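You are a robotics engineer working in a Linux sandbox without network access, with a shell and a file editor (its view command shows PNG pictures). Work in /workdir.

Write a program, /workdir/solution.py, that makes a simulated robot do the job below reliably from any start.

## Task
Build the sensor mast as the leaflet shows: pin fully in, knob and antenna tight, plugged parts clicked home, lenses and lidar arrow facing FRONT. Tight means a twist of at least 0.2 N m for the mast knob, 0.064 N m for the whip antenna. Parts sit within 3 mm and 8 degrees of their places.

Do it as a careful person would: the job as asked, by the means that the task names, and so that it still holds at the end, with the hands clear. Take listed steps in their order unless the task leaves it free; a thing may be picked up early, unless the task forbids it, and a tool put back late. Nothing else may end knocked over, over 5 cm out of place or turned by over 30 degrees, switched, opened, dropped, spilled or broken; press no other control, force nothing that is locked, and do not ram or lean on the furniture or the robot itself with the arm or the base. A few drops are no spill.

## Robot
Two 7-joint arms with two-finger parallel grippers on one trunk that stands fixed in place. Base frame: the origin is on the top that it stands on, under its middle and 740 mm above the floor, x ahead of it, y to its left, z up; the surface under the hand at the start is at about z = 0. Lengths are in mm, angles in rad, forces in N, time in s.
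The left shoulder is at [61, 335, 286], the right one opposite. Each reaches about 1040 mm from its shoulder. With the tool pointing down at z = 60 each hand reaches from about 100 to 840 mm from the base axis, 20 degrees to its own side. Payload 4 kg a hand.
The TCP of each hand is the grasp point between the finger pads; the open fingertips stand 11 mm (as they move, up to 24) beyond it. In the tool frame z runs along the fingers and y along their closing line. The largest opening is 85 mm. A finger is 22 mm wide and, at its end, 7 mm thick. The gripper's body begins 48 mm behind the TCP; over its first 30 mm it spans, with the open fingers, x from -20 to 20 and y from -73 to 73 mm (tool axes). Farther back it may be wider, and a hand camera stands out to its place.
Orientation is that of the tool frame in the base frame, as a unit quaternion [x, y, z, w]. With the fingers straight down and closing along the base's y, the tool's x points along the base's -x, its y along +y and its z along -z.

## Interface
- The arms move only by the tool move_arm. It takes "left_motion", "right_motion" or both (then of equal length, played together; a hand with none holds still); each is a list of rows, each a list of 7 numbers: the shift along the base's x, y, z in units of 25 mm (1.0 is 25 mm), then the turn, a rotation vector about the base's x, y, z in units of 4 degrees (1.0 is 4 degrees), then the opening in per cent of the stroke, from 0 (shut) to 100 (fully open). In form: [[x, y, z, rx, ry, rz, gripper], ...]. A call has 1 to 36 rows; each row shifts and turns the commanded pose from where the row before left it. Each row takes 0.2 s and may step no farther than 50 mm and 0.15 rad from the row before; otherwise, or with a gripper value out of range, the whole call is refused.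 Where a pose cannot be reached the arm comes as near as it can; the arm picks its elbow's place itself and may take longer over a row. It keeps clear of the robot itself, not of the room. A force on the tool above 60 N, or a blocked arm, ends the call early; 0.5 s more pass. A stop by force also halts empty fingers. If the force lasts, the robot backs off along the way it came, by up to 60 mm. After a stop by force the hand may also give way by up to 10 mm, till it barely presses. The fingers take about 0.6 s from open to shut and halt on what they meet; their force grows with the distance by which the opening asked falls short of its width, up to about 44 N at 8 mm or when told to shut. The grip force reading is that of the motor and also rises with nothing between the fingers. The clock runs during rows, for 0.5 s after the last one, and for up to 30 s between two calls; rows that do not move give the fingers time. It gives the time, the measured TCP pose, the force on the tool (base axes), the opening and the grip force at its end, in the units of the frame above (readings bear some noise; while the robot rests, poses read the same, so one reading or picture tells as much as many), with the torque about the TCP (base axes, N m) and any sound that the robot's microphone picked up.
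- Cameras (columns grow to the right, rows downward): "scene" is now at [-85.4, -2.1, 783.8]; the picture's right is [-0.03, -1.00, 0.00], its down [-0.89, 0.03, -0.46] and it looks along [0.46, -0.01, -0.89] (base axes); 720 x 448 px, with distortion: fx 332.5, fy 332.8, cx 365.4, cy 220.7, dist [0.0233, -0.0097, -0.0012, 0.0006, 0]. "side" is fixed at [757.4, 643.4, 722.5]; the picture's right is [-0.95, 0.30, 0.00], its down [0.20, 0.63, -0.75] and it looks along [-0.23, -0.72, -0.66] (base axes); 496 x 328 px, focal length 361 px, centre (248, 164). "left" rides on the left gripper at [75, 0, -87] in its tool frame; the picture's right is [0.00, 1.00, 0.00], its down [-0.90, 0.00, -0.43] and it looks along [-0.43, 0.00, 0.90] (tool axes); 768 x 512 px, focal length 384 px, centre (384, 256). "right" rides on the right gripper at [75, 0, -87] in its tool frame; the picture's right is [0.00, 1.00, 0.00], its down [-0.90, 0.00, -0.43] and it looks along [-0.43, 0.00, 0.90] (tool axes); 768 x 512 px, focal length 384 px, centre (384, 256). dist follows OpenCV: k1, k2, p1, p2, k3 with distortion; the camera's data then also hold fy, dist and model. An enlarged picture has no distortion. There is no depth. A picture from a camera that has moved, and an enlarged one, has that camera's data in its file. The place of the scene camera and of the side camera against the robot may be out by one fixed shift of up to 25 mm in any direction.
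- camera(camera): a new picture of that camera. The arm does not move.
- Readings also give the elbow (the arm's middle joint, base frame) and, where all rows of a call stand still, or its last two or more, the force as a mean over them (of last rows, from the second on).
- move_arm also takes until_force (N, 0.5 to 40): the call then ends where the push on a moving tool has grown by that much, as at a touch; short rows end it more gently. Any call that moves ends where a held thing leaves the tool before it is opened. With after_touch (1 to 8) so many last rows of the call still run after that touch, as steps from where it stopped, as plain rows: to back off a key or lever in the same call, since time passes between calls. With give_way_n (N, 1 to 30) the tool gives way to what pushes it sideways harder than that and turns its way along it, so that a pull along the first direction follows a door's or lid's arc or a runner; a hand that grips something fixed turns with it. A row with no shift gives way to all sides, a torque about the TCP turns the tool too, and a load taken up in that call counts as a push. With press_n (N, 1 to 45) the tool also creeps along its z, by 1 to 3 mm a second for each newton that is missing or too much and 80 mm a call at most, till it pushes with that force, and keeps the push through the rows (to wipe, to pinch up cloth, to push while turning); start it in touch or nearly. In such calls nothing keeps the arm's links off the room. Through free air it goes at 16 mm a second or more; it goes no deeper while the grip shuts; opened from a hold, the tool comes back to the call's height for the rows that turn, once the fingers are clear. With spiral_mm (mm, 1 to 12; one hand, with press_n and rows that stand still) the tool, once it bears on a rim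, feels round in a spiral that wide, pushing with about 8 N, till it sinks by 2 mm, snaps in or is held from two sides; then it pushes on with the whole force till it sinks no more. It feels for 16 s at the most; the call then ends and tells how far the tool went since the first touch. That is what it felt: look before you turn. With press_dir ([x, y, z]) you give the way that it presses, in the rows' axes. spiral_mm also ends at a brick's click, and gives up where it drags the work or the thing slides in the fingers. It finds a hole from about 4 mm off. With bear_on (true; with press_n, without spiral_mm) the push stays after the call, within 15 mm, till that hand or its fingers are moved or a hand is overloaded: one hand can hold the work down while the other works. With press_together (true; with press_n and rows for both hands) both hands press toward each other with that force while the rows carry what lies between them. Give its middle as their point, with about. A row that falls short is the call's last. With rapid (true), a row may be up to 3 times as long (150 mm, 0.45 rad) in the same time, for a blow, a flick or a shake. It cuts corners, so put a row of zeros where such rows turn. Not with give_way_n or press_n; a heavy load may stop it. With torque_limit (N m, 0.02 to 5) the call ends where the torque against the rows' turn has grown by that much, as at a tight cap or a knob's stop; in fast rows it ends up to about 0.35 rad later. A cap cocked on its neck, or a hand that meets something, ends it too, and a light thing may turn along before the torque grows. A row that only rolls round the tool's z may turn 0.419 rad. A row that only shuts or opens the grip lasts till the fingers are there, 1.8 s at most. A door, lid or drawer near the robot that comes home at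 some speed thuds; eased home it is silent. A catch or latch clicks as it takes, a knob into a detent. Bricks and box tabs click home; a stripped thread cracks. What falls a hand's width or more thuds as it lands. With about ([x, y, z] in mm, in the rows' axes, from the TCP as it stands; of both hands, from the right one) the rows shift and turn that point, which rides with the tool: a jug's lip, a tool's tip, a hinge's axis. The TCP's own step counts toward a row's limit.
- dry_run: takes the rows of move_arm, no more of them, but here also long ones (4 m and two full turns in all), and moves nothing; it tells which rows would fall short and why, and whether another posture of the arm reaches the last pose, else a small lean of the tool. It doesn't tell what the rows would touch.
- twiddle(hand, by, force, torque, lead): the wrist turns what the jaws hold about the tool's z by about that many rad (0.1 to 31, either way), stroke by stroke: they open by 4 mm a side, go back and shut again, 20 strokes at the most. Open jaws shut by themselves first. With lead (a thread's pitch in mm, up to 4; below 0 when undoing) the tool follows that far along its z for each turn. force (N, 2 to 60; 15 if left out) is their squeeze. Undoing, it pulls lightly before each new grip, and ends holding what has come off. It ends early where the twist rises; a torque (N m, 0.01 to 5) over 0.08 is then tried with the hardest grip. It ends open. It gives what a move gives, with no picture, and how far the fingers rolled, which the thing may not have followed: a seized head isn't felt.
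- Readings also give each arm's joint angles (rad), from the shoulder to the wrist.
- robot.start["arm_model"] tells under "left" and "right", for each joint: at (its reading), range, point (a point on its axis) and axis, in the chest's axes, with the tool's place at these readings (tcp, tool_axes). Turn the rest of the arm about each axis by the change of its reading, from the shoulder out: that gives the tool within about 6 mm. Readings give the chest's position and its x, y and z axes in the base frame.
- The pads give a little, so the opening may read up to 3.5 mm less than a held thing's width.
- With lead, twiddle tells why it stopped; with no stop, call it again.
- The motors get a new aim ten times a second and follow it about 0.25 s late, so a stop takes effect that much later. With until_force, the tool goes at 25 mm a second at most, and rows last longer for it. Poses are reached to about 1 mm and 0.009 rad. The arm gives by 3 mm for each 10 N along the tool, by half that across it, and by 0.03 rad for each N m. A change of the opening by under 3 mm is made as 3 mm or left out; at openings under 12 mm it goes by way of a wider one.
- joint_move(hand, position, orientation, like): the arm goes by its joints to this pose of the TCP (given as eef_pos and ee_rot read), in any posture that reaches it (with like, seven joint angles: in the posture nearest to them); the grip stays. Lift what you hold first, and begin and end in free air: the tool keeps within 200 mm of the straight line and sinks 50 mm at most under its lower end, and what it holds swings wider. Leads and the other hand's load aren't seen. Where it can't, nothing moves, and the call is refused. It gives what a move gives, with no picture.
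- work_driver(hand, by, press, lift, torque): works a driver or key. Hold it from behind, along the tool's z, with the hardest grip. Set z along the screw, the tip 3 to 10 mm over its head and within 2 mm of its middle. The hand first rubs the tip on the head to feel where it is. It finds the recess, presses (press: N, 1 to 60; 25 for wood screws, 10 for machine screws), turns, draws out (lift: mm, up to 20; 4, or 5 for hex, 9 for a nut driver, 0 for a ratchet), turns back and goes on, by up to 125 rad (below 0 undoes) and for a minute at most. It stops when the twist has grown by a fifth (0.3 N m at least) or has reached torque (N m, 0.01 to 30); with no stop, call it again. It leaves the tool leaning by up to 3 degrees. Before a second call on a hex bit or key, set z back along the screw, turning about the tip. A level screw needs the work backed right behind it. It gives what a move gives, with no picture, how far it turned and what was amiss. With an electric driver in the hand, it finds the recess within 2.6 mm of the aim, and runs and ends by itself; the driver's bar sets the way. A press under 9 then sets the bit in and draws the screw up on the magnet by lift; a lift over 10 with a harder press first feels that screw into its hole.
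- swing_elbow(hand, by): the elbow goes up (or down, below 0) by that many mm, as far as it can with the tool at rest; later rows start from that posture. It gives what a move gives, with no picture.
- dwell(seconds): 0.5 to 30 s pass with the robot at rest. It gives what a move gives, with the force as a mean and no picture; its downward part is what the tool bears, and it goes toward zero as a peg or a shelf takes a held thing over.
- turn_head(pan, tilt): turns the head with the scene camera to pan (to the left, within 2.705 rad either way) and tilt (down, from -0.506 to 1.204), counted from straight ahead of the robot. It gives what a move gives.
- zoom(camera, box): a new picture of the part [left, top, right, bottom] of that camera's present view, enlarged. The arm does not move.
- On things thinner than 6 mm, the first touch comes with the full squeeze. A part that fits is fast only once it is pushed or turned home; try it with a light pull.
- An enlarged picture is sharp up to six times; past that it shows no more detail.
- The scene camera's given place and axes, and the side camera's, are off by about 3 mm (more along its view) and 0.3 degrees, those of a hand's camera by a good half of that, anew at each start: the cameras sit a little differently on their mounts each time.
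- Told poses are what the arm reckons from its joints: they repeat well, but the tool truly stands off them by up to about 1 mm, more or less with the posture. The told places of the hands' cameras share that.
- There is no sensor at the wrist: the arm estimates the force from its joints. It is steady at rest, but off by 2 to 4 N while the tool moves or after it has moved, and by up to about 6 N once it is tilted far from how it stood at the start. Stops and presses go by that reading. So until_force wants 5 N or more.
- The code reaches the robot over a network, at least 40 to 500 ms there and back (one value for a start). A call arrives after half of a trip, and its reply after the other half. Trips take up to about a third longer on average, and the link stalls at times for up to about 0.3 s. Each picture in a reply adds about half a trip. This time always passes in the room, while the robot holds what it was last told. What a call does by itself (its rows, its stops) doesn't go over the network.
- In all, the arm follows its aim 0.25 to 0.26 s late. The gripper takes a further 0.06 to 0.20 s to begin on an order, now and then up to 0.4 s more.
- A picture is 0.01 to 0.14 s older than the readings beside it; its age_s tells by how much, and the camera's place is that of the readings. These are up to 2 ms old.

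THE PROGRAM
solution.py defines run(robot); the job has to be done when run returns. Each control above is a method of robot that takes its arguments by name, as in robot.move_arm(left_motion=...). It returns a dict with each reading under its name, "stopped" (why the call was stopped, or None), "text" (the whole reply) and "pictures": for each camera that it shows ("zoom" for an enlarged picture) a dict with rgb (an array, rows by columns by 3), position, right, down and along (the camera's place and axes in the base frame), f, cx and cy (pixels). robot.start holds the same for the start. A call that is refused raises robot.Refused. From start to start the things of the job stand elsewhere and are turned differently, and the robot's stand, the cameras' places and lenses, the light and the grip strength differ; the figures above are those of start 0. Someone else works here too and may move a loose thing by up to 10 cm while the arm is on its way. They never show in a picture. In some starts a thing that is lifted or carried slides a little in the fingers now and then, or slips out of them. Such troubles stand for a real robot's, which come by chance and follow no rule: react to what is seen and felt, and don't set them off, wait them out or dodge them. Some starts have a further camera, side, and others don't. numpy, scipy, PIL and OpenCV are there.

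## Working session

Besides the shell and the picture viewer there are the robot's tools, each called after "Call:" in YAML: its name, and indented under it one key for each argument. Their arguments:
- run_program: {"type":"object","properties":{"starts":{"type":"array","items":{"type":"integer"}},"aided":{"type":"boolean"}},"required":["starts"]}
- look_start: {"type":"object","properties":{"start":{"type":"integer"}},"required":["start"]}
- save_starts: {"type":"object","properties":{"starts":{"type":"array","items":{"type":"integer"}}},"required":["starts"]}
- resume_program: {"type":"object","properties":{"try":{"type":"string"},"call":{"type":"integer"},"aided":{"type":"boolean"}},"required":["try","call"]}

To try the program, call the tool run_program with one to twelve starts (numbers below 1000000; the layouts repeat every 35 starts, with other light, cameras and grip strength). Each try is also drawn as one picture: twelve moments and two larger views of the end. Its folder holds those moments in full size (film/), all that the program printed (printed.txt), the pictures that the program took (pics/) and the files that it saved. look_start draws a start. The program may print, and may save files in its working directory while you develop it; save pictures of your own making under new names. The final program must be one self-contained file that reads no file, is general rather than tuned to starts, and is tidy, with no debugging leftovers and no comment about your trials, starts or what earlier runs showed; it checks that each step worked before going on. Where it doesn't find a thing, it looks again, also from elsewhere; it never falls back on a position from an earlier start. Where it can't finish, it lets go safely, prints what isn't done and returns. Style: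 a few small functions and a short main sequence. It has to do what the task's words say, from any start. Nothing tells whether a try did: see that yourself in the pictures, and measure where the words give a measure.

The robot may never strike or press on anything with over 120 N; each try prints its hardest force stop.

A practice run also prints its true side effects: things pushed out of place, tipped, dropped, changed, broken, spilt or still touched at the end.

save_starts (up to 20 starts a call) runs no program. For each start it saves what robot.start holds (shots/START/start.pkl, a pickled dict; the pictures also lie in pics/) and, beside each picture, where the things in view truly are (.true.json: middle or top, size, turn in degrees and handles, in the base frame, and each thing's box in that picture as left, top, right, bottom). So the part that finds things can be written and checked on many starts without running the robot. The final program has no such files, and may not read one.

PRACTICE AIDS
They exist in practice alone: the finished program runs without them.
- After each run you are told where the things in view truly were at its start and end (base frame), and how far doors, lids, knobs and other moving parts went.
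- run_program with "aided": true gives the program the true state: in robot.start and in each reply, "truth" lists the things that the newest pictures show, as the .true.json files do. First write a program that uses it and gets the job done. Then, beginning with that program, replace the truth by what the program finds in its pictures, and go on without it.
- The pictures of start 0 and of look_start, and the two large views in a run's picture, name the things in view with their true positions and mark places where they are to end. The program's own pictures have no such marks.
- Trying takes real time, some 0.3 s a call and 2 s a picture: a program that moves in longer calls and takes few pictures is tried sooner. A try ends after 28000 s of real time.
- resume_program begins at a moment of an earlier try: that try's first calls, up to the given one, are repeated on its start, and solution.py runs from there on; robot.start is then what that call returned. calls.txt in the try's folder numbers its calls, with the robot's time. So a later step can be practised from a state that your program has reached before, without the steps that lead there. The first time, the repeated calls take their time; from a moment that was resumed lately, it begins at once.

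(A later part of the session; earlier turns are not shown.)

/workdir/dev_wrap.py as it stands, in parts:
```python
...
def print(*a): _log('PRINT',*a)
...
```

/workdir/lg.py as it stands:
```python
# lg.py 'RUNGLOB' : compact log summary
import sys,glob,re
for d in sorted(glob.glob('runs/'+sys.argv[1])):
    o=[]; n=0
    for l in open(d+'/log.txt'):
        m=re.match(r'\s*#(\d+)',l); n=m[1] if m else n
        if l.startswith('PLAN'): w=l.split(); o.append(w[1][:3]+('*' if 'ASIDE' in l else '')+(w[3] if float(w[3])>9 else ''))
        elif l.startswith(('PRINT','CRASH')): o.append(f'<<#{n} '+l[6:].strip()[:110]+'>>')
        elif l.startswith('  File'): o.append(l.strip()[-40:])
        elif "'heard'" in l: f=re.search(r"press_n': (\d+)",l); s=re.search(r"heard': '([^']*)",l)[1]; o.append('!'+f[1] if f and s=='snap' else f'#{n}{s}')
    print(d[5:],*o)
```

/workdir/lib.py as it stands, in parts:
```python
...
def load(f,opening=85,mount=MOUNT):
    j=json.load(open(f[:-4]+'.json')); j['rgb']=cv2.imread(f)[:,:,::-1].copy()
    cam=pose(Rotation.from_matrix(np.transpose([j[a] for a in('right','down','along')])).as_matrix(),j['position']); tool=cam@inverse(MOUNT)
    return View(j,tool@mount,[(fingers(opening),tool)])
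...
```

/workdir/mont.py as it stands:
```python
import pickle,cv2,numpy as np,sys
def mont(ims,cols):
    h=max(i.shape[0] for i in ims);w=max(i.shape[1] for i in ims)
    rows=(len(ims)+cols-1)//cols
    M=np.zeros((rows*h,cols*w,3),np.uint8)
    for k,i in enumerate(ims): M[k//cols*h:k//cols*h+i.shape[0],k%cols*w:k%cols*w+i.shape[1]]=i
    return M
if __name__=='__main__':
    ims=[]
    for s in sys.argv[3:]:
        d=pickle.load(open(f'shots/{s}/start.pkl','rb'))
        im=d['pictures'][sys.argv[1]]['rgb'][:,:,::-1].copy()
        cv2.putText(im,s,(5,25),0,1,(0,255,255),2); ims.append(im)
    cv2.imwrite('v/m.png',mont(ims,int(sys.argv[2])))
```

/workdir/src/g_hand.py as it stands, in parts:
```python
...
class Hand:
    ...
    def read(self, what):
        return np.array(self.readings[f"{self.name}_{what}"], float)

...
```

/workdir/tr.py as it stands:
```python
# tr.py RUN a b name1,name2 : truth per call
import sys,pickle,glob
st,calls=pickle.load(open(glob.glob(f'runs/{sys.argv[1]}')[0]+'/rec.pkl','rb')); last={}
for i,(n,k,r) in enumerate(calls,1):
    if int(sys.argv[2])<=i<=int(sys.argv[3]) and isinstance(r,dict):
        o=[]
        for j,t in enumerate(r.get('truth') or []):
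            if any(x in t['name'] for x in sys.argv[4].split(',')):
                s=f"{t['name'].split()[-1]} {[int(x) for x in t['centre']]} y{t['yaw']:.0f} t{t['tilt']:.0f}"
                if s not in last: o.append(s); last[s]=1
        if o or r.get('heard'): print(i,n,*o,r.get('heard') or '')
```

Call:
run_program:
  starts: [1,4,8,13,20,27,31,34]
  aided: true

```text
start 1: the program ran to its end; ended at 1343 s after 468 calls; force stops 0; side effects: none; picture: runs/017_start1/film.png
truly, at the start (base frame, mm): square mast middle [695.0, -335.0, 66.0], turned 90.0 degrees; lock pin middle [691.0, -80.0, 28.0], turned 90.0 degrees; sensor deck middle [517.0, -438.0, 30.0], turned 90.0 degrees; mast lidar middle [515.0, -25.0, 38.0], turned 90.0 degrees; mast knob middle [630.0, -335.0, 23.0], turned 90.0 degrees; whip antenna middle [605.0, 90.0, 47.0], turned 90.0 degrees; mast camera middle [638.0, -599.0, 21.0], turned -11.0 degrees; mast camera middle [744.0, 187.0, 21.0], turned -79.0 degrees; head lamp middle [646.0, -524.0, 22.0], turned 113.0 degrees; head lamp middle [646.0, -20.0, 22.0], turned 134.0 degrees; position receiver middle [621.0, 136.0, 24.0], turned 173.0 degrees; status beacon middle [459.0, 126.0, 22.0], turned 55.0 degrees; mast leaflet middle [289.0, -239.0, 133.0], turned 92.0 degrees; mast foot middle [595.0, -200.0, 36.0], turned 90.0 degrees; mast kit board middle [600.0, -200.0, 15.0], turned 90.0 degrees; duster middle [456.0, -689.0, 17.0], its own corners [[428.0, -722.0, 1.0], [393.0, -599.0, 4.0], [422.0, -599.0, 1.0], [561.0, -733.0, 2.0]], 33% lying open
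truly, at the end (base frame, mm): square mast middle [594.0, -200.0, 81.0], turned 89.0 degrees; lock pin middle [602.0, -200.0, 42.0], turned 89.0 degrees; sensor deck middle [580.0, -200.0, 111.0], turned 89.0 degrees; mast lidar middle [547.0, -199.0, 131.0], turned 89.0 degrees; mast knob middle [594.0, -200.0, 138.0], turned 81.0 degrees; whip antenna middle [542.0, -111.0, 153.0], turned 62.0 degrees; mast camera middle [629.0, -119.0, 127.0], turned 88.0 degrees; mast camera middle [626.0, -283.0, 127.0], turned 90.0 degrees; head lamp middle [625.0, -241.0, 124.0], turned 89.0 degrees; head lamp middle [626.0, -161.0, 124.0], turned 88.0 degrees; position receiver middle [551.0, -273.0, 119.0], turned 89.0 degrees; status beacon middle [565.0, -147.0, 130.0], turned 77.0 degrees; duster middle [456.0, -689.0, 17.0], its own corners [[428.0, -722.0, 1.0], [393.0, -599.0, 4.0], [422.0, -599.0, 1.0], [561.0, -733.0, 2.0]], 33% lying open

start 4: the program ran to its end; ended at 1164 s after 494 calls; force stops 0; side effects: none; picture: runs/017_start4/film.png
truly, at the start (base frame, mm): square mast middle [645.0, -285.0, 66.0], turned 90.0 degrees; lock pin middle [640.0, -30.0, 28.0], turned 90.0 degrees; sensor deck middle [467.0, -388.0, 30.0], turned 90.0 degrees; mast lidar middle [465.0, 25.0, 38.0], turned 90.0 degrees; mast knob middle [580.0, -285.0, 23.0], turned 90.0 degrees; whip antenna middle [555.0, 140.0, 47.0], turned 90.0 degrees; mast camera middle [575.0, -499.0, 32.0], turned -85.0 degrees; mast camera middle [654.0, 123.0, 32.0], turned 67.0 degrees; head lamp middle [562.0, -367.0, 22.0], turned 70.0 degrees; head lamp middle [700.0, 202.0, 22.0], turned -65.0 degrees; position receiver middle [517.0, 227.0, 14.0],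 turned 149.0 degrees; status beacon middle [457.0, 150.0, 37.0], turned 18.0 degrees; mast leaflet middle [268.0, -245.0, 133.0], turned 91.0 degrees; mast foot middle [545.0, -150.0, 36.0], turned 90.0 degrees; mast kit board middle [550.0, -150.0, 15.0], turned 90.0 degrees
truly, at the end (base frame, mm): square mast middle [545.0, -150.0, 81.0], turned 89.0 degrees; lock pin middle [553.0, -150.0, 42.0], turned 89.0 degrees; sensor deck middle [531.0, -150.0, 111.0], turned 88.0 degrees; mast lidar middle [498.0, -149.0, 131.0], turned 88.0 degrees; mast knob middle [545.0, -150.0, 138.0], turned 96.0 degrees; whip antenna middle [493.0, -61.0, 153.0], turned 59.0 degrees; mast camera middle [576.0, -233.0, 127.0], turned 88.0 degrees; mast camera middle [581.0, -69.0, 127.0], turned 88.0 degrees; head lamp middle [575.0, -191.0, 124.0], turned 88.0 degrees; head lamp middle [577.0, -111.0, 124.0], turned 89.0 degrees; position receiver middle [501.0, -223.0, 119.0], turned 88.0 degrees; status beacon middle [516.0, -97.0, 130.0], turned -40.0 degrees; duster middle [406.0, -639.0, 17.0], its own corners [[378.0, -672.0, 1.0], [343.0, -549.0, 4.0], [372.0, -549.0, 1.0], [511.0, -683.0, 2.0]], 33% lying open

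start 8: the program ran to its end; ended at 730 s after 240 calls; force stops 0; side effects: none; picture: runs/017_start8/film.png
truly, at the start (base frame, mm): square mast middle [635.0, 295.0, 66.0], turned -180.0 degrees; lock pin middle [380.0, 291.0, 28.0], turned -180.0 degrees; sensor deck middle [738.0, 117.0, 30.0], turned -180.0 degrees; mast lidar middle [325.0, 115.0, 38.0], turned -180.0 degrees; mast knob middle [635.0, 230.0, 23.0], turned -180.0 degrees; whip antenna middle [210.0, 205.0, 47.0], turned -180.0 degrees; mast camera middle [754.0, 354.0, 32.0], turned 65.0 degrees; mast camera middle [107.0, 153.0, 21.0], turned 135.0 degrees; head lamp middle [860.0, 389.0, 18.0], turned 75.0 degrees; head lamp middle [334.0, 376.0, 15.0], turned 76.0 degrees; position receiver middle [201.0, 77.0, 24.0], turned -5.0 degrees; status beacon middle [168.0, 193.0, 22.0], turned 141.0 degrees; mast leaflet middle [427.0, -92.0, 133.0], turned 177.0 degrees; mast foot middle [500.0, 195.0, 36.0], turned -180.0 degrees; mast kit board middle [500.0, 200.0, 15.0], turned -180.0 degrees
truly, at the end (base frame, mm): square mast middle [500.0, 195.0, 81.0], turned -180.0 degrees; lock pin middle [500.0, 205.0, 42.0], turned 179.0 degrees; sensor deck middle [500.0, 181.0, 111.0], turned 180.0 degrees; mast lidar middle [325.0, 115.0, 38.0], turned -180.0 degrees; mast knob middle [500.0, 195.0, 138.0], turned 127.0 degrees; whip antenna middle [285.0, 150.0, 20.0], turned 161.0 degrees; mast camera middle [754.0, 354.0, 32.0], turned 65.0 degrees; mast camera middle [107.0, 153.0, 21.0], turned 135.0 degrees; head lamp middle [860.0, 389.0, 18.0], turned 75.0 degrees; head lamp middle [333.0, 376.0, 15.0], turned 77.0 degrees; position receiver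 middle [201.0, 76.0, 24.0], turned -5.0 degrees; status beacon middle [170.0, 196.0, 22.0], turned 58.0 degrees

start 13: the program ran to its end; ended at 1188 s after 425 calls; force stops 0; side effects: none; picture: runs/017_start13/film.png
truly, at the start (base frame, mm): square mast middle [695.0, -335.0, 66.0], turned 90.0 degrees; lock pin middle [691.0, -80.0, 28.0], turned 90.0 degrees; sensor deck middle [517.0, -438.0, 30.0], turned 90.0 degrees; mast lidar middle [527.0, -44.0, 38.0], turned 175.0 degrees; mast knob middle [644.0, -350.0, 23.0], turned -139.0 degrees; whip antenna middle [605.0, 90.0, 47.0], turned 90.0 degrees; mast camera middle [642.0, -427.0, 32.0], turned 101.0 degrees; mast camera middle [745.0, 60.0, 32.0], turned 52.0 degrees; head lamp middle [732.0, -549.0, 22.0], turned 120.0 degrees; head lamp middle [602.0, 26.0, 22.0], turned 60.0 degrees; position receiver middle [728.0, 155.0, 24.0], turned -149.0 degrees; status beacon middle [538.0, 153.0, 22.0], turned -17.0 degrees; mast leaflet middle [288.0, -244.0, 133.0], turned 91.0 degrees; mast foot middle [595.0, -200.0, 36.0], turned 90.0 degrees; duster middle [456.0, -689.0, 17.0], its own corners [[428.0, -722.0, 1.0], [393.0, -599.0, 4.0], [422.0, -599.0, 1.0], [561.0, -733.0, 2.0]], 33% lying open; mast kit board middle [600.0, -200.0, 15.0], turned 90.0 degrees
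truly, at the end (base frame, mm): square mast middle [595.0, -200.0, 81.0], turned 89.0 degrees; lock pin middle [603.0, -200.0, 42.0], turned 90.0 degrees; sensor deck middle [581.0, -199.0, 111.0], turned 89.0 degrees; mast lidar middle [548.0, -199.0, 131.0], turned 89.0 degrees; mast knob middle [595.0, -200.0, 138.0], turned -141.0 degrees; whip antenna middle [543.0, -111.0, 153.0], turned 100.0 degrees; mast camera middle [627.0, -282.0, 127.0], turned 89.0 degrees; mast camera middle [630.0, -118.0, 127.0], turned 89.0 degrees; head lamp middle [627.0, -160.0, 124.0], turned 90.0 degrees; head lamp middle [626.0, -240.0, 124.0], turned 89.0 degrees; position receiver middle [552.0, -273.0, 119.0], turned 179.0 degrees; status beacon middle [566.0, -147.0, 130.0], turned 46.0 degrees; duster middle [456.0, -689.0, 17.0], its own corners [[428.0, -722.0, 1.0], [393.0, -599.0, 4.0], [422.0, -599.0, 1.0], [561.0, -733.0, 2.0]], 33% lying open

start 20: the program ran to its end; ended at 1055 s after 404 calls; force stops 0; side effects: none; picture: runs/017_start20/film.png
truly, at the start (base frame, mm): square mast middle [645.0, -285.0, 66.0], turned 90.0 degrees; lock pin middle [641.0, -30.0, 28.0], turned 90.0 degrees; sensor deck middle [467.0, -388.0, 30.0], turned 90.0 degrees; mast lidar middle [465.0, 25.0, 38.0], turned 90.0 degrees; mast knob middle [580.0, -285.0, 23.0], turned 90.0 degrees; whip antenna middle [555.0, 140.0, 47.0], turned 90.0 degrees; mast camera middle [585.0, -402.0, 32.0], turned 90.0 degrees; mast camera middle [448.0, 236.0, 21.0], turned -110.0 degrees; head lamp middle [641.0, -495.0, 22.0], turned 159.0 degrees; head lamp middle [683.0, 50.0, 22.0], turned -165.0 degrees; position receiver middle [583.0, 203.0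, 24.0], turned 36.0 degrees; status beacon middle [603.0, 107.0, 22.0], turned -127.0 degrees; mast foot middle [545.0, -150.0, 36.0], turned 90.0 degrees; mast kit board middle [550.0, -150.0, 15.0], turned 90.0 degrees; mast leaflet middle [260.0, -253.0, 133.0], turned 94.0 degrees; duster middle [406.0, -639.0, 17.0], its own corners [[378.0, -672.0, 1.0], [343.0, -549.0, 4.0], [372.0, -549.0, 1.0], [511.0, -683.0, 2.0]], 33% lying open
truly, at the end (base frame, mm): square mast middle [545.0, -150.0, 81.0], turned 90.0 degrees; lock pin middle [553.0, -150.0, 42.0], turned 89.0 degrees; sensor deck middle [531.0, -150.0, 111.0], turned 89.0 degrees; mast lidar middle [498.0, -149.0, 131.0], turned 90.0 degrees; mast knob middle [545.0, -150.0, 138.0], turned 81.0 degrees; whip antenna middle [492.0, -61.0, 153.0], turned 47.0 degrees; mast camera middle [578.0, -232.0, 127.0], turned 90.0 degrees; mast camera middle [579.0, -68.0, 127.0], turned 90.0 degrees; head lamp middle [577.0, -110.0, 124.0], turned 89.0 degrees; head lamp middle [576.0, -190.0, 124.0], turned 89.0 degrees; position receiver middle [503.0, -223.0, 119.0], turned -1.0 degrees; status beacon middle [516.0, -97.0, 130.0], turned 56.0 degrees; duster middle [406.0, -639.0, 17.0], its own corners [[378.0, -672.0, 1.0], [343.0, -549.0, 4.0], [372.0, -549.0, 1.0], [511.0, -683.0, 2.0]], 33% lying open

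start 27: the program ran to its end; ended at 1171 s after 437 calls; force stops 0; side effects: none; picture: runs/017_start27/film.png
truly, at the start (base frame, mm): square mast middle [635.0, 295.0, 66.0], turned -180.0 degrees; lock pin middle [380.0, 291.0, 28.0], turned 180.0 degrees; sensor deck middle [738.0, 117.0, 30.0], turned 180.0 degrees; mast lidar middle [325.0, 115.0, 38.0], turned 180.0 degrees; mast knob middle [635.0, 230.0, 23.0], turned 180.0 degrees; whip antenna middle [210.0, 205.0, 47.0], turned 180.0 degrees; mast camera middle [800.0, 255.0, 32.0], turned 110.0 degrees; mast camera middle [103.0, 82.0, 20.0], turned 121.0 degrees; head lamp middle [792.0, 367.0, 20.0], turned 110.0 degrees; head lamp middle [255.0, 332.0, 22.0], turned -22.0 degrees; position receiver middle [114.0, 201.0, 13.0], turned 92.0 degrees; status beacon middle [335.0, 358.0, 22.0], turned -149.0 degrees; mast leaflet middle [448.0, -114.0, 133.0], turned -169.0 degrees; mast foot middle [500.0, 195.0, 36.0], turned 180.0 degrees; mast kit board middle [500.0, 200.0, 15.0], turned 180.0 degrees
truly, at the end (base frame, mm): square mast middle [501.0, 195.0, 81.0], turned -180.0 degrees; lock pin middle [500.0, 203.0, 42.0], turned 180.0 degrees; sensor deck middle [501.0, 181.0, 111.0], turned 179.0 degrees; mast lidar middle [500.0, 147.0, 131.0], turned 179.0 degrees; mast knob middle [501.0, 195.0, 138.0], turned 155.0 degrees; whip antenna middle [412.0, 142.0, 153.0], turned 144.0 degrees; mast camera middle [583.0, 227.0, 127.0], turned -179.0 degrees; mast camera middle [419.0, 229.0, 127.0], turned 180.0 degrees; head lamp middle [461.0, 227.0, 124.0], turned 179.0 degrees; head lamp middle [541.0, 226.0, 124.0], turned 179.0 degrees; position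 receiver middle [574.0, 152.0, 119.0], turned -1.0 degrees; status beacon middle [448.0, 165.0, 130.0], turned 118.0 degrees

start 31: the program ran to its end; ended at 1256 s after 464 calls; force stops 0; side effects: none; picture: runs/017_start31/film.png
truly, at the start (base frame, mm): square mast middle [658.0, -28.0, 66.0], turned 135.0 degrees; lock pin middle [474.0, 149.0, 28.0], turned 135.0 degrees; sensor deck middle [605.0, -227.0, 30.0], turned 135.0 degrees; mast lidar middle [311.0, 64.0, 38.0], turned 135.0 degrees; mast knob middle [610.0, -97.0, 23.0], turned 138.0 degrees; whip antenna middle [293.0, 209.0, 47.0], turned 135.0 degrees; mast camera middle [736.0, -118.0, 32.0], turned -133.0 degrees; mast camera middle [347.0, 232.0, 32.0], turned 7.0 degrees; head lamp middle [848.0, -185.0, 13.0], turned -48.0 degrees; head lamp middle [307.0, 346.0, 11.0], turned -48.0 degrees; position receiver middle [485.0, 258.0, 14.0], turned -78.0 degrees; status beacon middle [269.0, 23.0, 22.0], turned -61.0 degrees; mast leaflet middle [254.0, -196.0, 133.0], turned 127.0 degrees; mast foot middle [491.0, -4.0, 36.0], turned 135.0 degrees; mast kit board middle [495.0, 0.0, 15.0], turned 135.0 degrees
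truly, at the end (base frame, mm): square mast middle [492.0, -4.0, 81.0], turned 135.0 degrees; lock pin middle [497.0, 2.0, 42.0], turned 134.0 degrees; sensor deck middle [482.0, -14.0, 111.0], turned 135.0 degrees; mast lidar middle [458.0, -37.0, 131.0], turned 135.0 degrees; mast knob middle [492.0, -4.0, 138.0], turned 140.0 degrees; whip antenna middle [391.0, 20.0, 153.0], turned 111.0 degrees; mast camera middle [573.0, -39.0, 127.0], turned 133.0 degrees; mast camera middle [458.0, 78.0, 127.0], turned 134.0 degrees; head lamp middle [542.0, -10.0, 124.0], turned 135.0 degrees; head lamp middle [486.0, 46.0, 124.0], turned 135.0 degrees; position receiver middle [514.0, -86.0, 119.0], turned -136.0 degrees; status beacon middle [434.0, 12.0, 130.0], turned 58.0 degrees

start 34: the program ran to its end; ended at 1063 s after 430 calls; force stops 0; side effects: none; picture: runs/017_start34/film.png
truly, at the start (base frame, mm): square mast middle [635.0, 295.0, 66.0], turned -180.0 degrees; lock pin middle [380.0, 291.0, 28.0], turned -180.0 degrees; sensor deck middle [738.0, 117.0, 30.0], turned -180.0 degrees; mast lidar middle [325.0, 115.0, 38.0], turned -180.0 degrees; mast knob middle [635.0, 230.0, 23.0], turned -180.0 degrees; whip antenna middle [210.0, 205.0, 47.0], turned -180.0 degrees; mast camera middle [729.0, 239.0, 32.0], turned -22.0 degrees; mast camera middle [142.0, 118.0, 32.0], turned -106.0 degrees; head lamp middle [867.0, 234.0, 20.0], turned 0.0 degrees; head lamp middle [149.0, 180.0, 22.0], turned 140.0 degrees; position receiver middle [273.0, 177.0, 24.0], turned -180.0 degrees; status beacon middle [211.0, 254.0, 22.0], turned -165.0 degrees; mast leaflet middle [392.0, -100.0, 133.0], turned -171.0 degrees;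 mast foot middle [500.0, 195.0, 36.0], turned -180.0 degrees; mast kit board middle [500.0, 200.0, 15.0], turned -180.0 degrees
truly, at the end (base frame, mm): square mast middle [500.0, 195.0, 81.0], turned -180.0 degrees; lock pin middle [500.0, 203.0, 42.0], turned 179.0 degrees; sensor deck middle [500.0, 181.0, 111.0], turned -180.0 degrees; mast lidar middle [500.0, 148.0, 131.0], turned -180.0 degrees; mast knob middle [500.0, 195.0, 138.0], turned 155.0 degrees; whip antenna middle [412.0, 140.0, 153.0], turned 167.0 degrees; mast camera middle [582.0, 229.0, 127.0], turned -180.0 degrees; mast camera middle [418.0, 228.0, 127.0], turned 180.0 degrees; head lamp middle [540.0, 226.0, 124.0], turned 180.0 degrees; head lamp middle [460.0, 226.0, 124.0], turned -179.0 degrees; position receiver middle [574.0, 153.0, 119.0], turned -90.0 degrees; status beacon middle [448.0, 165.0, 130.0], turned 127.0 degrees
```

```bash
cd /workdir; cp -r src src_017; python3 lg.py '017_*'
```

```text
017_start1 mas pin dec kno ant lid bea !20 rec <<#235 receiver: it no longer lies where it was>> rec !27 lam* lam !27 lam* lam !12 cam !20 cam* cam !27 <<#466 The sensor mast is built.>>
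017_start13 mas pin <<#57 pin: it slipped out of the fingers>> pin dec kno ant lid bea !20 rec !33 lam* lam !20 lam*13.7 lam !12 cam !33 cam !27 <<#423 The sensor mast is built.>>
017_start20 mas pin dec kno ant lid bea !27 rec !20 lam !12 lam*12.4 lam9.2 !20 cam !27 cam !45 <<#402 The sensor mast is built.>>
017_start27 mas pin dec kno ant lid bea !12 rec !20 lam* lam !20 lam*10.2 lam !20 cam !33 cam*10.0 cam !33 <<#435 The sensor mast is built.>>
017_start31 mas pin dec kno ant lid bea !27 rec !33 lam* lam !20 lam*18.0 <<#304 lamp: the fingers did not close on it as planned>> lam*15.6 lam* lam !27 cam !20 cam !27 <<#462 The sensor mast is built.>>
017_start34 mas pin dec kno ant lid bea*9.6 bea !20 rec !20 lam !27 lam* lam !27 cam !20 cam !27 <<#428 The sensor mast is built.>>
017_start4 mas pin <<#83 pin: it does not enter its seat>> pin dec kno ant lid bea !27 rec !27 lam* lam !12 lam* lam !20 cam !20 cam <<#441 camera: it no longer lies where it was>> cam !27 <<#492 The sensor mast is built.>>
017_start8 mas pin dec kno ant <<#132 antenna: it slipped out of the fingers>> antinf <<#144 antenna: there is no room to grip it>> antinf <<#157 antenna: there is no room to grip it>> antinf <<#183 antenna: there is no room to grip it>> antinf <<#209 antenna: there is no room to grip it>> antinf <<#235 antenna: there is no room to grip it>> <<#235 Not finished: gave up on the antenna. Still loose: ['beacon', 'receiver', 'lamp', 'lamp', 'lidar', 'camera', '>>
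```

```bash
cd /workdir; python3 t7.py 017_start8 5 6; grep -B8 -A3 "no room" runs/017_start8/log.txt | grep -v "joint" | cut -c1-170 | head -12;  python3 tr.py 017_start8 125 145 antenna; sed -n '/PLAN antenna cost [0-9]/,/slipped/p' runs/017_start8/log.txt | cut -c1-170
```

```text
antenna [217.12  45.02  17.69] up in part [-0.24  0.97  0.  ]
  none
     start right 6 w16.5(0,-10,.2)1.7 w16.5(0,10,.2)1.7 w16.5(0,.9,.3)1.9 w16.5(0,-.9,.3)1.9 w16.5(0,-10,.0)2.2 w16.5(0,10,.0)2.2
     start left 12 w16.5(0,-10,.2)2.9 w16.5(0,10,.2)2.9 w16.5(0,.9,.5)2.9 w16.5(0,-.9,.5)2.9 w16.5(0,.8,.6)3.0 w16.5(0,-.8,.6)3.0 w16.5(0,-.9,.3)3.0
     end right 1 w16.5(0,0,-1.0).2
     end left 1 w16.5(0,0,-1.0).0
  none
  none
antenna [215.74  43.29  17.04] up in part [-0.43 -0.9   0.  ]
  none
     start right 2 w16.5(0,-.9,.3)2.6 w16.5(0,.9,.3)2.6
     start left 4 w16.5(0,-.9,.3)3.1 w16.5(0,.9,.3)3.1 w16.5(0,-.9,.5)3.1 w16.5(0,.9,.5)3.1
     end right 1 w16.5(0,0,-1.0).2
     end left 1 w16.5(0,0,-1.0).0
  none
  none
   fit53 find_again board m0.84 n1 d [5.2 0.5 0.9] [0.0 -0.0 -0.0] mid [501.3 200.5 6.7] tilt [0]
   fit55 find_again deck m0.77 n1 d [1.9 0.1 0.2] [-0.0 -0.0 0.2] mid [500.5 181.4 111.3] tilt [0]
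STOCK 4 beacon[168 198 11] receiver[199 77 19] lamp[860 390 12] lamp[928 7 26] lidar[323 114 33] camera[762 359 22] camera[108 149 37] antenna[289 150 31]
   fit57 settle antenna m0.54 n368 d [0.1 -0.0 -0.2] [-0.0 0.0 -0.2] mid [284.2 150.2 18.9] tilt [90]
   fit59 inspect antenna m0.54 n1 d [-5.3 0.1 -15.5] [-52.9 -148.9 -6.3] mid [284.2 150.2 18.9] tilt [90]
PLAN antenna cost inf cpu 6.7
PRINT antenna: there is no room to grip it
--
   fit63 find_again board m0.82 n1 d [-1.3 -2.2 0.7] [-0.0 0.0 -0.1] mid [500.0 198.4 7.3] tilt [0]
   fit65 find_again deck m0.75 n1 d [-0.7 -1.3 -0.6] [-0.0 -0.0 -0.1] mid [499.8 180.1 110.7] tilt [0]
STOCK 4 beacon[170 196 17] receiver[200 76 19] lamp[335 374 8] lamp[856 384 23] lidar[324 115 34] camera[108 152 29] camera[756 353 30] antenna[285 149 18]
   fit67 settle antenna m0.56 n428 d [0.1 0.0 0.1] [-0.0 0.0 -0.1] mid [284.2 150.2 18.9] tilt [90]
125 joint_move antenna [210, 205, 47] y-180 t0 
130 move_arm antenna [210, 205, 47] y180 t0 
131 move_arm antenna [210, 205, 92] y180 t0 
132 joint_move antenna [285, 150, 20] y161 t90 
PLAN antenna cost 0.6 right  w 16.5 tilts 0 0 tip [0 0 13] cpu 2.7
  #124 t417 r move_ [0.0 0.0 0.0]  p [146.7 188.7 173.4] F [0 -1 -0] w 24.4  {'M': [-0.04, -0.59, -0.3]}
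  #125 t422 r joint   p [208.9 205.0 173.7] F [-0 -1 0] w 24.4  
  #126 t424 r joint   p [208.9 205.2 102.1] F [0 0 2] w 24.4  
   fit50 pick antenna m0.87 n187 d [-0.4 -0.4 0.0] [0.1 0.2 0.0] mid [208.7 204.7 46.1] tilt [0]
  #128 t425 r move_ [-0.2 -0.6 -20.0]  p [208.5 204.7 82.5] F [0 -1 2] w 24.4  
  #129 t428 r move_ [-0.1 0.1 -35.0] {'until_force': 14} p [208.2 204.6 47.2] F [0 -1 1] w 24.4  
  #130 t429 r move_ [0.0 0.0 0.0]  p [208.2 204.3 47.2] F [0 -1 2] w 16.8  {'M': [0.35, -0.86, 1.34]}
  #131 t431 r move_ [0.0 0.0 45.0] {'until_force': 20} p [208.6 204.4 92.4] F [0 -0 -1] w 16.8  
  #132 t433 r joint   p [344.4 175.1 151.8] F [2 -2 2] w 0.0 stopped (right hand): the held thing left the tool 
    TRUTH whip antenna [285 150 20] 161.0 90
PRINT antenna: it slipped out of the fingers
```

```bash
cd /workdir; sed -n '/PLAN pin/,/PLAN deck/p' runs/017_start4/log.txt | grep -v "joint\|find_\|STOCK" | cut -c1-170; python3 tr.py 017_start4 50 125 pin,foot,square
```

```text
PLAN pin cost 3.3 right  w 17 tilts 4 15 tip [0 6 21] cpu 3.4
  #51 t98 r move_ [0.0 0.0 0.0]  p [579.1 -11.7 153.5] F [-0 1 1] w 25.2  {'M': [-0.49, 1.03, 0.92]}
   fit23 pick pin m0.64 n197 d [0.8 -0.2 -0.0] [0.0 0.3 0.1] mid [640.0 -31.2 27.3] tilt [90]
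  #54 t103 r move_ [1.1 -1.5 -20.1]  p [673.8 -28.9 81.4] F [1 -0 -0] w 25.2  
  #55 t105 r move_ [-0.3 -2.3 -34.9] {'until_force': 14} p [673.4 -31.8 45.4] F [0 -0 1] w 25.2  
  #56 t106 r move_ [0.0 0.0 0.0]  p [673.5 -31.7 45.7] F [0 -0 2] w 16.8  {'M': [0.33, -0.33, 1.6]}
  #57 t108 r move_ [0.0 0.0 45.0] {'until_force': 20} p [673.7 -32.2 91.0] F [-1 -1 -1] w 16.8  
   fit24 sight_host foot m0.68 n56 d [-0.2 0.4 0.2] [-0.0 0.0 0.4] mid [543.7 -149.7 36.2] tilt [0]
   fit25 sight_load pin m0.49 n184 d [-0.2 0.1 0.1] [-0.4 2.9 -0.2] mid [615.6 -150.4 42.5] tilt [93]
   fit26 sight_load pin m0.66 n1 d [-2.7 -0.1 2.5] [0.1 -4.4 1.2] mid [613.2 -149.7 40.3] tilt [95]
  #61 t113 r move_ [-15.5 0.6 3.9]  p [633.8 -155.2 63.0] F [1 -0 0] w 16.4  
  #62 t116 r move_ [-49.5 -0.3 0.0] {'until_force': 9} p [604.7 -154.6 62.9] F [1 -0 -1] w 16.4 stopped in row 13 (right hand): touch 
  #63 t118 r move_ [45.7 0.3 -0.0]  p [650.8 -154.8 63.4] F [-0 -0 -0] w 16.4  
   fit27 sight_host foot m0.61 n54 d [0.2 -0.2 0.2] [-0.0 0.0 -0.1] mid [544.0 -149.9 36.4] tilt [0]
   fit28 sight_load pin m0.69 n183 d [-0.1 0.0 0.1] [0.2 0.5 0.7] mid [616.3 -149.7 41.4] tilt [91]
  #66 t119 r move_ [-17.1 -0.4 1.0]  p [633.6 -154.4 64.9] F [0 0 -1] w 16.4  
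  #67 t122 r move_ [-49.5 -0.2 0.1] {'until_force': 9} p [608.8 -154.6 63.4] F [0 -1 -3] w 16.4 stopped in row 12 (right hand): touch 
  #68 t125 r move_ [41.8 0.2 -0.0]  p [651.2 -154.4 64.6] F [-1 0 -2] w 16.4  
   fit29 sight_host foot m0.62 n45 d [-0.0 0.0 0.1] [-0.0 0.0 -0.0] mid [544.0 -149.9 36.5] tilt [0]
   fit30 sight_load pin m0.70 n183 d [-0.0 -0.1 -0.0] [0.1 -0.1 0.2] mid [617.0 -148.8 42.2] tilt [90]
  #71 t126 r move_ [-17.5 -0.8 -2.1]  p [633.8 -155.3 62.7] F [1 0 -0] w 16.4  
  #72 t130 r move_ [-49.5 -0.2 0.1] {'until_force': 9} p [601.6 -154.9 62.1] F [1 0 -1] w 16.4 stopped in row 14 (right hand): touch 
  #73 t131 r move_ [49.1 0.2 -0.1]  p [650.9 -155.7 62.0] F [-1 0 -1] w 16.4  
   fit31 sight_host foot m0.48 n44 d [0.4 0.2 0.3] [-0.0 0.0 0.2] mid [544.4 -149.7 36.9] tilt [0]
   fit32 sight_load pin m0.68 n184 d [-0.1 -0.1 0.0] [0.0 0.2 0.2] mid [616.4 -150.4 39.9] tilt [90]
  #76 t134 r move_ [-16.8 1.0 3.8]  p [634.7 -154.3 65.2] F [1 -1 -0] w 16.4  
  #77 t136 r move_ [-49.5 -0.3 0.1] {'until_force': 9} p [613.0 -155.0 65.3] F [0 1 -4] w 16.4 stopped in row 11 (right hand): touch 
  #78 t138 r move_ [38.0 0.3 -0.1]  p [651.2 -153.9 65.4] F [1 1 -1] w 16.4  
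   fit33 sight_host foot m0.65 n60 d [-0.1 -0.3 0.1] [0.0 0.0 -0.2] mid [544.4 -150.0 37.0] tilt [0]
   fit34 sight_load pin m0.62 n183 d [0.1 -0.1 -0.1] [0.3 -1.6 0.2] mid [617.0 -148.5 42.7] tilt [89]
  #81 t140 r move_ [-16.7 -1.3 -4.0]  p [634.6 -154.7 62.3] F [1 -1 0] w 16.4  
  #82 t143 r move_ [-49.5 -0.2 0.1] {'until_force': 9} p [594.3 -155.4 61.3] F [0 -0 -1] w 16.4 stopped in row 17 (right hand): touch 
  #83 t146 r move_ [57.3 0.2 -0.1]  p [651.6 -155.0 61.5] F [-0 -1 0] w 16.4  
PRINT pin: it does not enter its seat
  #84 t148 r move_ [0.0 0.0 35.0] {'until_force': 15} p [652.5 -155.3 96.6] F [0 -1 -1] w 16.4  
  #88 t160 r move_ [-0.0 -0.0 -68.0] {'until_force': 9} p [439.2 -195.7 52.8] F [0 -0 1] w 16.4  
  #89 t164 r move_ [0.0 0.0 -20.0] {'until_force': 7} p [439.7 -195.8 37.8] F [-0 -0 -0] w 16.4 stopped in row 14 (right hand): touch 
  #90 t165 r move_ [0.0 0.0 0.0]  p [439.6 -195.8 37.7] F [-0 -1 0] w 24.8  {'M': [-0.39, -0.49, 0.18]}
  #91 t166 r move_ [-0.7 -3.5 54.9]  p [438.4 -199.7 93.3] F [0 -1 -2] w 24.8  
   fit47 settle pin m0.57 n408 d [-0.3 0.1 -0.1] [0.0 -0.0 0.4] mid [439.9 -228.0 19.0] tilt [90]
   fit49 inspect pin m0.64 n1 d [0.7 -0.5 -0.0] [2.4 70.4 0.4] mid [440.1 -228.1 19.1] tilt [88]
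PLAN pin cost 2.6 right  w 17 tilts 8 18 tip [0 -4 14] cpu 2.9
  #118 t225 r move_ [0.0 0.0 0.0]  p [436.2 -170.8 150.0] F [0 -0 0] w 24.8  {'M': [0.46, -0.37, 0.14]}
   fit51 pick pin m0.71 n195 d [-0.1 0.1 0.0] [0.0 -0.0 -0.5] mid [439.9 -228.0 19.1] tilt [88]
  #121 t227 r move_ [0.1 -2.4 -17.3]  p [440.2 -194.2 74.8] F [1 -2 1] w 24.8  
  #122 t230 r move_ [0.0 -4.9 -34.7] {'until_force': 14} p [440.4 -198.5 39.9] F [0 -0 1] w 24.8  
  #123 t230 r move_ [0.0 0.0 0.0]  p [440.5 -198.3 40.0] F [1 0 1] w 16.4  {'M': [0.4, 0.05, 1.5]}
  #124 t233 r move_ [0.0 0.0 45.0] {'until_force': 20} p [440.1 -198.6 85.4] F [1 -2 -1] w 16.4  
   fit52 sight_host foot m0.60 n127 d [-1.7 -1.1 -1.0] [-0.2 -0.0 0.6] mid [542.2 -151.4 35.8] tilt [0]
   fit53 sight_load pin m0.58 n185 d [0.3 -0.1 -0.3] [-0.0 3.2 -0.9] mid [616.8 -150.5 41.1] tilt [93]
  #130 t242 r move_ [-20.2 0.3 0.1]  p [626.0 -145.1 60.5] F [-0 -1 1] w 16.4  
  #131 t243 r move_ [-49.5 -0.5 0.1] {'until_force': 9} p [623.8 -144.7 61.2] F [1 -1 1] w 16.4 stopped in row 5 (right hand): touch 
  #132 t245 r move_ [19.5 0.2 -0.0]  p [642.8 -145.1 60.6] F [0 -1 1] w 16.4  
   fit54 sight_host foot m0.71 n134 d [0.6 0.4 0.2] [-0.2 0.0 0.2] mid [542.9 -150.9 36.0] tilt [0]
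   fit55 sight_load pin m0.63 n187 d [-0.0 -0.1 0.0] [-0.2 0.1 -0.4] mid [613.8 -150.9 40.2] tilt [90]
  #135 t246 r move_ [-15.6 1.2 1.4]  p [627.0 -143.3 62.1] F [0 1 0] w 16.4  
  #136 t250 r move_ [-49.5 -0.7 0.1] {'until_force': 9} p [580.9 -143.7 62.4] F [6 0 -1] w 16.4  
  #137 t251 r move_ [0.0 0.0 0.0]  p [580.9 -143.6 62.5] F [1 -0 0] w 24.0  {'M': [0.67, -0.36, 0.19]}
  #138 t252 r move_ [3.2 1.0 0.3]  p [581.3 -142.9 62.8] F [0 -2 1] w 24.0  
  #139 t254 r move_ [5.6 14.4 52.8]  p [586.4 -128.0 115.6] F [2 -1 0] w 24.0  
   fit56 sight_host foot m0.78 n533 d [1.2 0.6 0.5] [0.2 -0.0 -0.8] mid [544.0 -150.4 36.5] tilt [0]
   fit57 check_seated pin m0.60 n1 d [0.1 0.0 0.0] [-0.3 0.4 -0.1] mid [551.5 -150.3 41.2] tilt [90]
   fit58 settle deck m0.78 n1032 d [0.0 0.0 -0.0] [0.0 0.0 -0.0] mid [466.4 -387.5 29.9] tilt [0]
   fit60 inspect deck m0.78 n1 d [0.1 0.7 1.0] [0.0 -0.1 0.0] mid [466.4 -387.5 29.9] tilt [0]
PLAN deck cost 1.2 right  w 32 tilts 0 0 tip [0 0 0] cpu 1.4
50 zoom mast [545, -150, 81] y90 t0 pin [640, -31, 27] y88 t90 foot [545, -150, 36] y90 t0 
56 move_arm pin [640, -31, 27] y87 t90 
57 move_arm pin [641, -32, 73] y87 t90 
58 joint_move pin [616, -150, 42] y89 t90 
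61 move_arm pin [602, -150, 43] y92 t86 
62 move_arm pin [573, -150, 43] y92 t87 
63 move_arm pin [619, -150, 44] y92 t87 
64 camera pin [619, -150, 43] y92 t87 
66 move_arm pin [602, -150, 45] y92 t87 
67 move_arm pin [578, -150, 43] y92 t86 
68 move_arm pin [620, -150, 45] y92 t86 
71 move_arm pin [602, -151, 43] y92 t87 
72 move_arm pin [570, -150, 43] y91 t88 
73 move_arm pin [619, -151, 42] y91 t87 
74 camera pin [620, -151, 42] y91 t87 
75 zoom pin [619, -151, 43] y91 t87 
76 move_arm pin [603, -150, 46] y91 t87 
77 move_arm pin [582, -150, 44] y92 t84 
78 move_arm pin [620, -149, 45] y93 t84 
81 move_arm pin [603, -150, 42] y92 t85 
82 move_arm pin [563, -151, 43] y91 t88 
83 move_arm pin [620, -150, 43] y91 t88 
84 move_arm pin [621, -151, 78] y91 t88 
85 joint_move pin [620, -151, 193] y91 t88 
86 joint_move pin [523, -196, 190] y136 t84 
87 joint_move pin [439, -228, 102] y-180 t88 
88 move_arm pin [440, -228, 33] y-180 t88 
89 move_arm pin [440, -228, 19] y180 t90 
124 move_arm pin [440, -228, 65] y180 t90 
125 joint_move pin [521, -193, 157] y127 t94 
```

```bash
cd /workdir; cat > t13.py <<'E'
# truth of load before/after line_up: t13.py GLOB name truthname
import pickle,numpy as np,glob,sys,re
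for d in sorted(glob.glob('runs/'+sys.argv[1])):
  st,calls=pickle.load(open(d+'/rec.pkl','rb')); L=open(d+'/log.txt').read().split('\n')
  for i,l in enumerate(L):
    if f'sight_load {sys.argv[2]}' in l and '#' in L[i+1]:
      n=int(re.match(r'\s*#(\d+)',L[i+1])[1]); T=lambda k,nm=sys.argv[3]:[t for t in calls[k-1][2]['truth'] if nm in t['name']]
      foot=[T(k,'foot')[0] for k in range(1,n) if isinstance(calls[k-1][2],dict) and calls[k-1][2].get('truth') and T(k,'foot')][-1]; a=np.radians(foot['yaw'])
      def s(k):
        if not T(k): return '-'
        t=T(k)[0]; c=np.array(t['centre'])-[*foot['centre'][:2],0]; return f"[{c[0]*np.cos(a)+c[1]*np.sin(a):.0f} {-c[0]*np.sin(a)+c[1]*np.cos(a):.0f} {c[2]:.0f}] y{(t['yaw']-foot['yaw']+90)%180-90:.0f} t{t['tilt']:.0f}"
      print(d[5:],*l.split()[:1],*l.split()[3:12],'|',s(n-1),'->',s(n),'STOP' if 'stopped' in L[i+2] else '',s(n+1))
E
python3 t13.py '01[67]_*' pin 'lock pin'
```

```text
016_start11 fit28 m0.55 n188 d [-0.3 0.1 0.3] [-0.6 2.6 -0.6] | [0 -72 41] y-1 t90 -> [1 -54 40] y1 t88 STOP [0 -50 40] y2 t85
016_start11 fit31 m0.72 n1 d [-2.6 0.2 3.6] [-0.0 0.7 -0.5] | [1 -71 38] y2 t86 -> [1 -56 44] y2 t87 STOP [0 -19 42] y2 t88
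016_start11 fit33 m0.65 n172 d [0.1 -0.3 -0.2] [0.5 -0.6 1.0] | [0 -74 44] y3 t86 -> [0 -57 42] y1 t87  [0 -8 42] y1 t89
016_start2 fit25 m0.57 n209 d [0.0 -0.3 -0.1] [0.5 -1.3 1.5] | [-1 -71 42] y1 t90 -> [0 -57 42] y-1 t91  [0 -8 42] y-1 t91
017_start1 fit28 m0.68 n1 d [-2.2 0.1 2.7] [0.0 4.1 -0.0] | [-1 -72 41] y1 t89 -> [0 -57 45] y1 t93 STOP [-1 -50 44] y1 t91
017_start1 fit31 m0.79 n1 d [-1.0 -0.1 0.9] [-0.0 -5.4 0.4] | [0 -74 44] y1 t92 -> [0 -58 45] y1 t86 STOP [-1 -35 44] y1 t85
017_start1 fit33 m0.73 n193 d [0.1 0.0 -0.1] [0.1 -1.5 -0.1] | [0 -76 44] y1 t84 -> [-1 -59 43] y1 t86 STOP [-1 -31 43] y1 t87
017_start1 fit35 m0.60 n193 d [-0.1 -0.0 0.0] [-0.1 0.6 -0.1] | [-1 -76 43] y1 t87 -> [-1 -58 46] y1 t87 STOP [-1 -37 45] y1 t84
017_start1 fit37 m0.64 n191 d [0.2 -0.1 -0.2] [0.1 -2.3 -0.5] | [-1 -75 45] y1 t84 -> [-1 -58 41] y1 t86  [-1 -10 42] y0 t89
017_start13 fit36 m0.60 n214 d [0.1 0.2 0.0] [0.3 -1.4 -0.4] | [0 -72 43] y0 t90 -> [0 -56 43] y1 t92  [0 -8 43] y1 t90
017_start20 fit25 m0.62 n183 d [-0.2 0.1 0.1] [-0.6 2.4 -0.7] | [-1 -72 41] y-1 t90 -> [0 -55 41] y2 t88  [0 -8 42] y2 t89
017_start27 fit25 m0.65 n174 d [-0.3 -0.3 0.4] [2.0 0.0 -0.1] | [-0 -74 43] y0 t89 -> [1 -56 42] y0 t92  [-0 -8 42] y1 t91
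017_start31 fit25 m0.63 n207 d [-0.1 0.1 -0.0] [1.0 -0.9 -0.4] | [0 -71 42] y-1 t90 -> [-1 -56 42] y-1 t92  [0 -8 42] y0 t91
017_start34 fit25 m0.64 n205 d [0.1 0.0 0.0] [0.5 -0.0 0.2] | [-0 -73 43] y0 t89 -> [-0 -55 42] y0 t90  [-0 -8 42] y0 t90
017_start4 fit26 m0.66 n1 d [-2.7 -0.1 2.5] [0.1 -4.4 1.2] | [0 -71 42] y-1 t90 -> [0 -57 43] y2 t86 STOP [0 -28 43] y2 t87
017_start4 fit28 m0.69 n183 d [-0.1 0.0 0.1] [0.2 0.5 0.7] | [0 -74 43] y2 t87 -> [0 -57 45] y2 t87 STOP [0 -33 43] y2 t86
017_start4 fit30 m0.70 n183 d [-0.0 -0.1 -0.0] [0.1 -0.1 0.2] | [0 -75 45] y2 t86 -> [-1 -57 43] y2 t87 STOP [0 -25 43] y1 t88
017_start4 fit32 m0.68 n184 d [-0.1 -0.1 0.0] [0.0 0.2 0.2] | [-1 -74 43] y1 t87 -> [0 -58 46] y1 t87 STOP [0 -37 44] y2 t84
017_start4 fit34 m0.62 n183 d [0.1 -0.1 -0.1] [0.3 -1.6 0.2] | [1 -75 45] y3 t84 -> [0 -58 42] y2 t85 STOP [-1 -18 43] y1 t88
017_start4 fit53 m0.58 n185 d [0.3 -0.1 -0.3] [-0.0 3.2 -0.9] | [-1 -72 41] y-1 t92 -> [-1 -53 40] y1 t88 STOP [-1 -50 40] y1 t88
017_start4 fit55 m0.63 n187 d [-0.0 -0.1 0.0] [-0.2 0.1 -0.4] | [-1 -69 40] y1 t88 -> [0 -53 41] y2 t88  [0 -8 42] y1 t89
017_start8 fit25 m0.68 n171 d [-0.0 0.1 -0.1] [1.5 0.1 0.2] | [-1 -74 42] y1 t90 -> [-0 -56 42] y2 t92  [-0 -8 42] y1 t91
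```

```bash
cd /workdir; cat > crop.py <<'E'
# crop.py out cols size RUN:call ... : montage of raw pictures
import sys,glob,cv2,numpy as np
from mont import mont
ims=[]
for a in sys.argv[3:]:
    r,n=a.split(':'); f=glob.glob(f'runs/{r}/pics/{int(n):03d}_*.png')[0]; im=cv2.imread(f); w=int(sys.argv[2]); im=cv2.resize((255*(im/255)**.8).astype('u1'),(w,w*im.shape[0]//im.shape[1]),interpolation=cv2.INTER_AREA); cv2.putText(im,a,(3,14),0,.5,(0,255,255),1); ims.append(im)
cv2.imwrite('v/m.png',mont(ims,int(sys.argv[1])))
E
ls runs/017_start4/pics | grep png | sed -n 20,32p | tr '\n' ' '; grep -A1 "sight_load pin" runs/017_start34/log.txt | cut -c1-30;  ls runs/017_start34/pics | grep png | sed -n 20,34p | tr '\n' ' '; head -5 runs/017_start4/calls.txt | cut -c1-150; sed -n 58,62p runs/017_start4/calls.txt | cut -c1-200
```

```text
054_right.png 055_zoom.png 059_zoom.png 062_zoom.png 066_zoom.png 074_right.png 075_zoom.png 080_right.png 081_zoom.png 086_right.png 087_zoom.png 092_right.png 093_zoom.png    fit25 sight_load pin m0.64 
  #63 t114 l move_ [0.1 -18.0 
055_left.png 056_zoom.png 061_zoom.png 064_zoom.png 068_zoom.png 076_left.png 077_zoom.png 083_left.png 084_zoom.png 086_zoom.png 089_zoom.png 093_zoom.png 101_left.png 103_left.png 106_zoom.png 1 1.0 s move_arm
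2 1.0 s camera
3 2.4 s move_arm
4 2.4 s camera
5 10.3 s joint_move
58 110.6 s joint_move
59 110.7 s camera
60 110.8 s zoom
61 112.7 s move_arm
62 115.9 s move_arm
```

```bash
cd /workdir; cat > pinv.py <<'E'
import sys,pickle,cv2,glob,numpy as np
from mont import mont
ims=[]
for r,f,ix in(('017_start4','075',(25,26)),('017_start34','077',(25,25))):
    im=cv2.imread(glob.glob(f'runs/{r}/pics/{f}_*.png')[0]); print(im.shape); im=cv2.resize((255*(im/255)**.7).astype('u1'),(660,440))
    I=pickle.load(open(f'runs/{r}/ims.pkl','rb')); ims.append(np.hstack([im,np.vstack([cv2.imdecode(I[i],1) for i in ix])]))
cv2.imwrite('v/m.png',np.vstack(ims))
E
python3 pinv.py
```

```text
(512, 768, 3)
(512, 768, 3)
```

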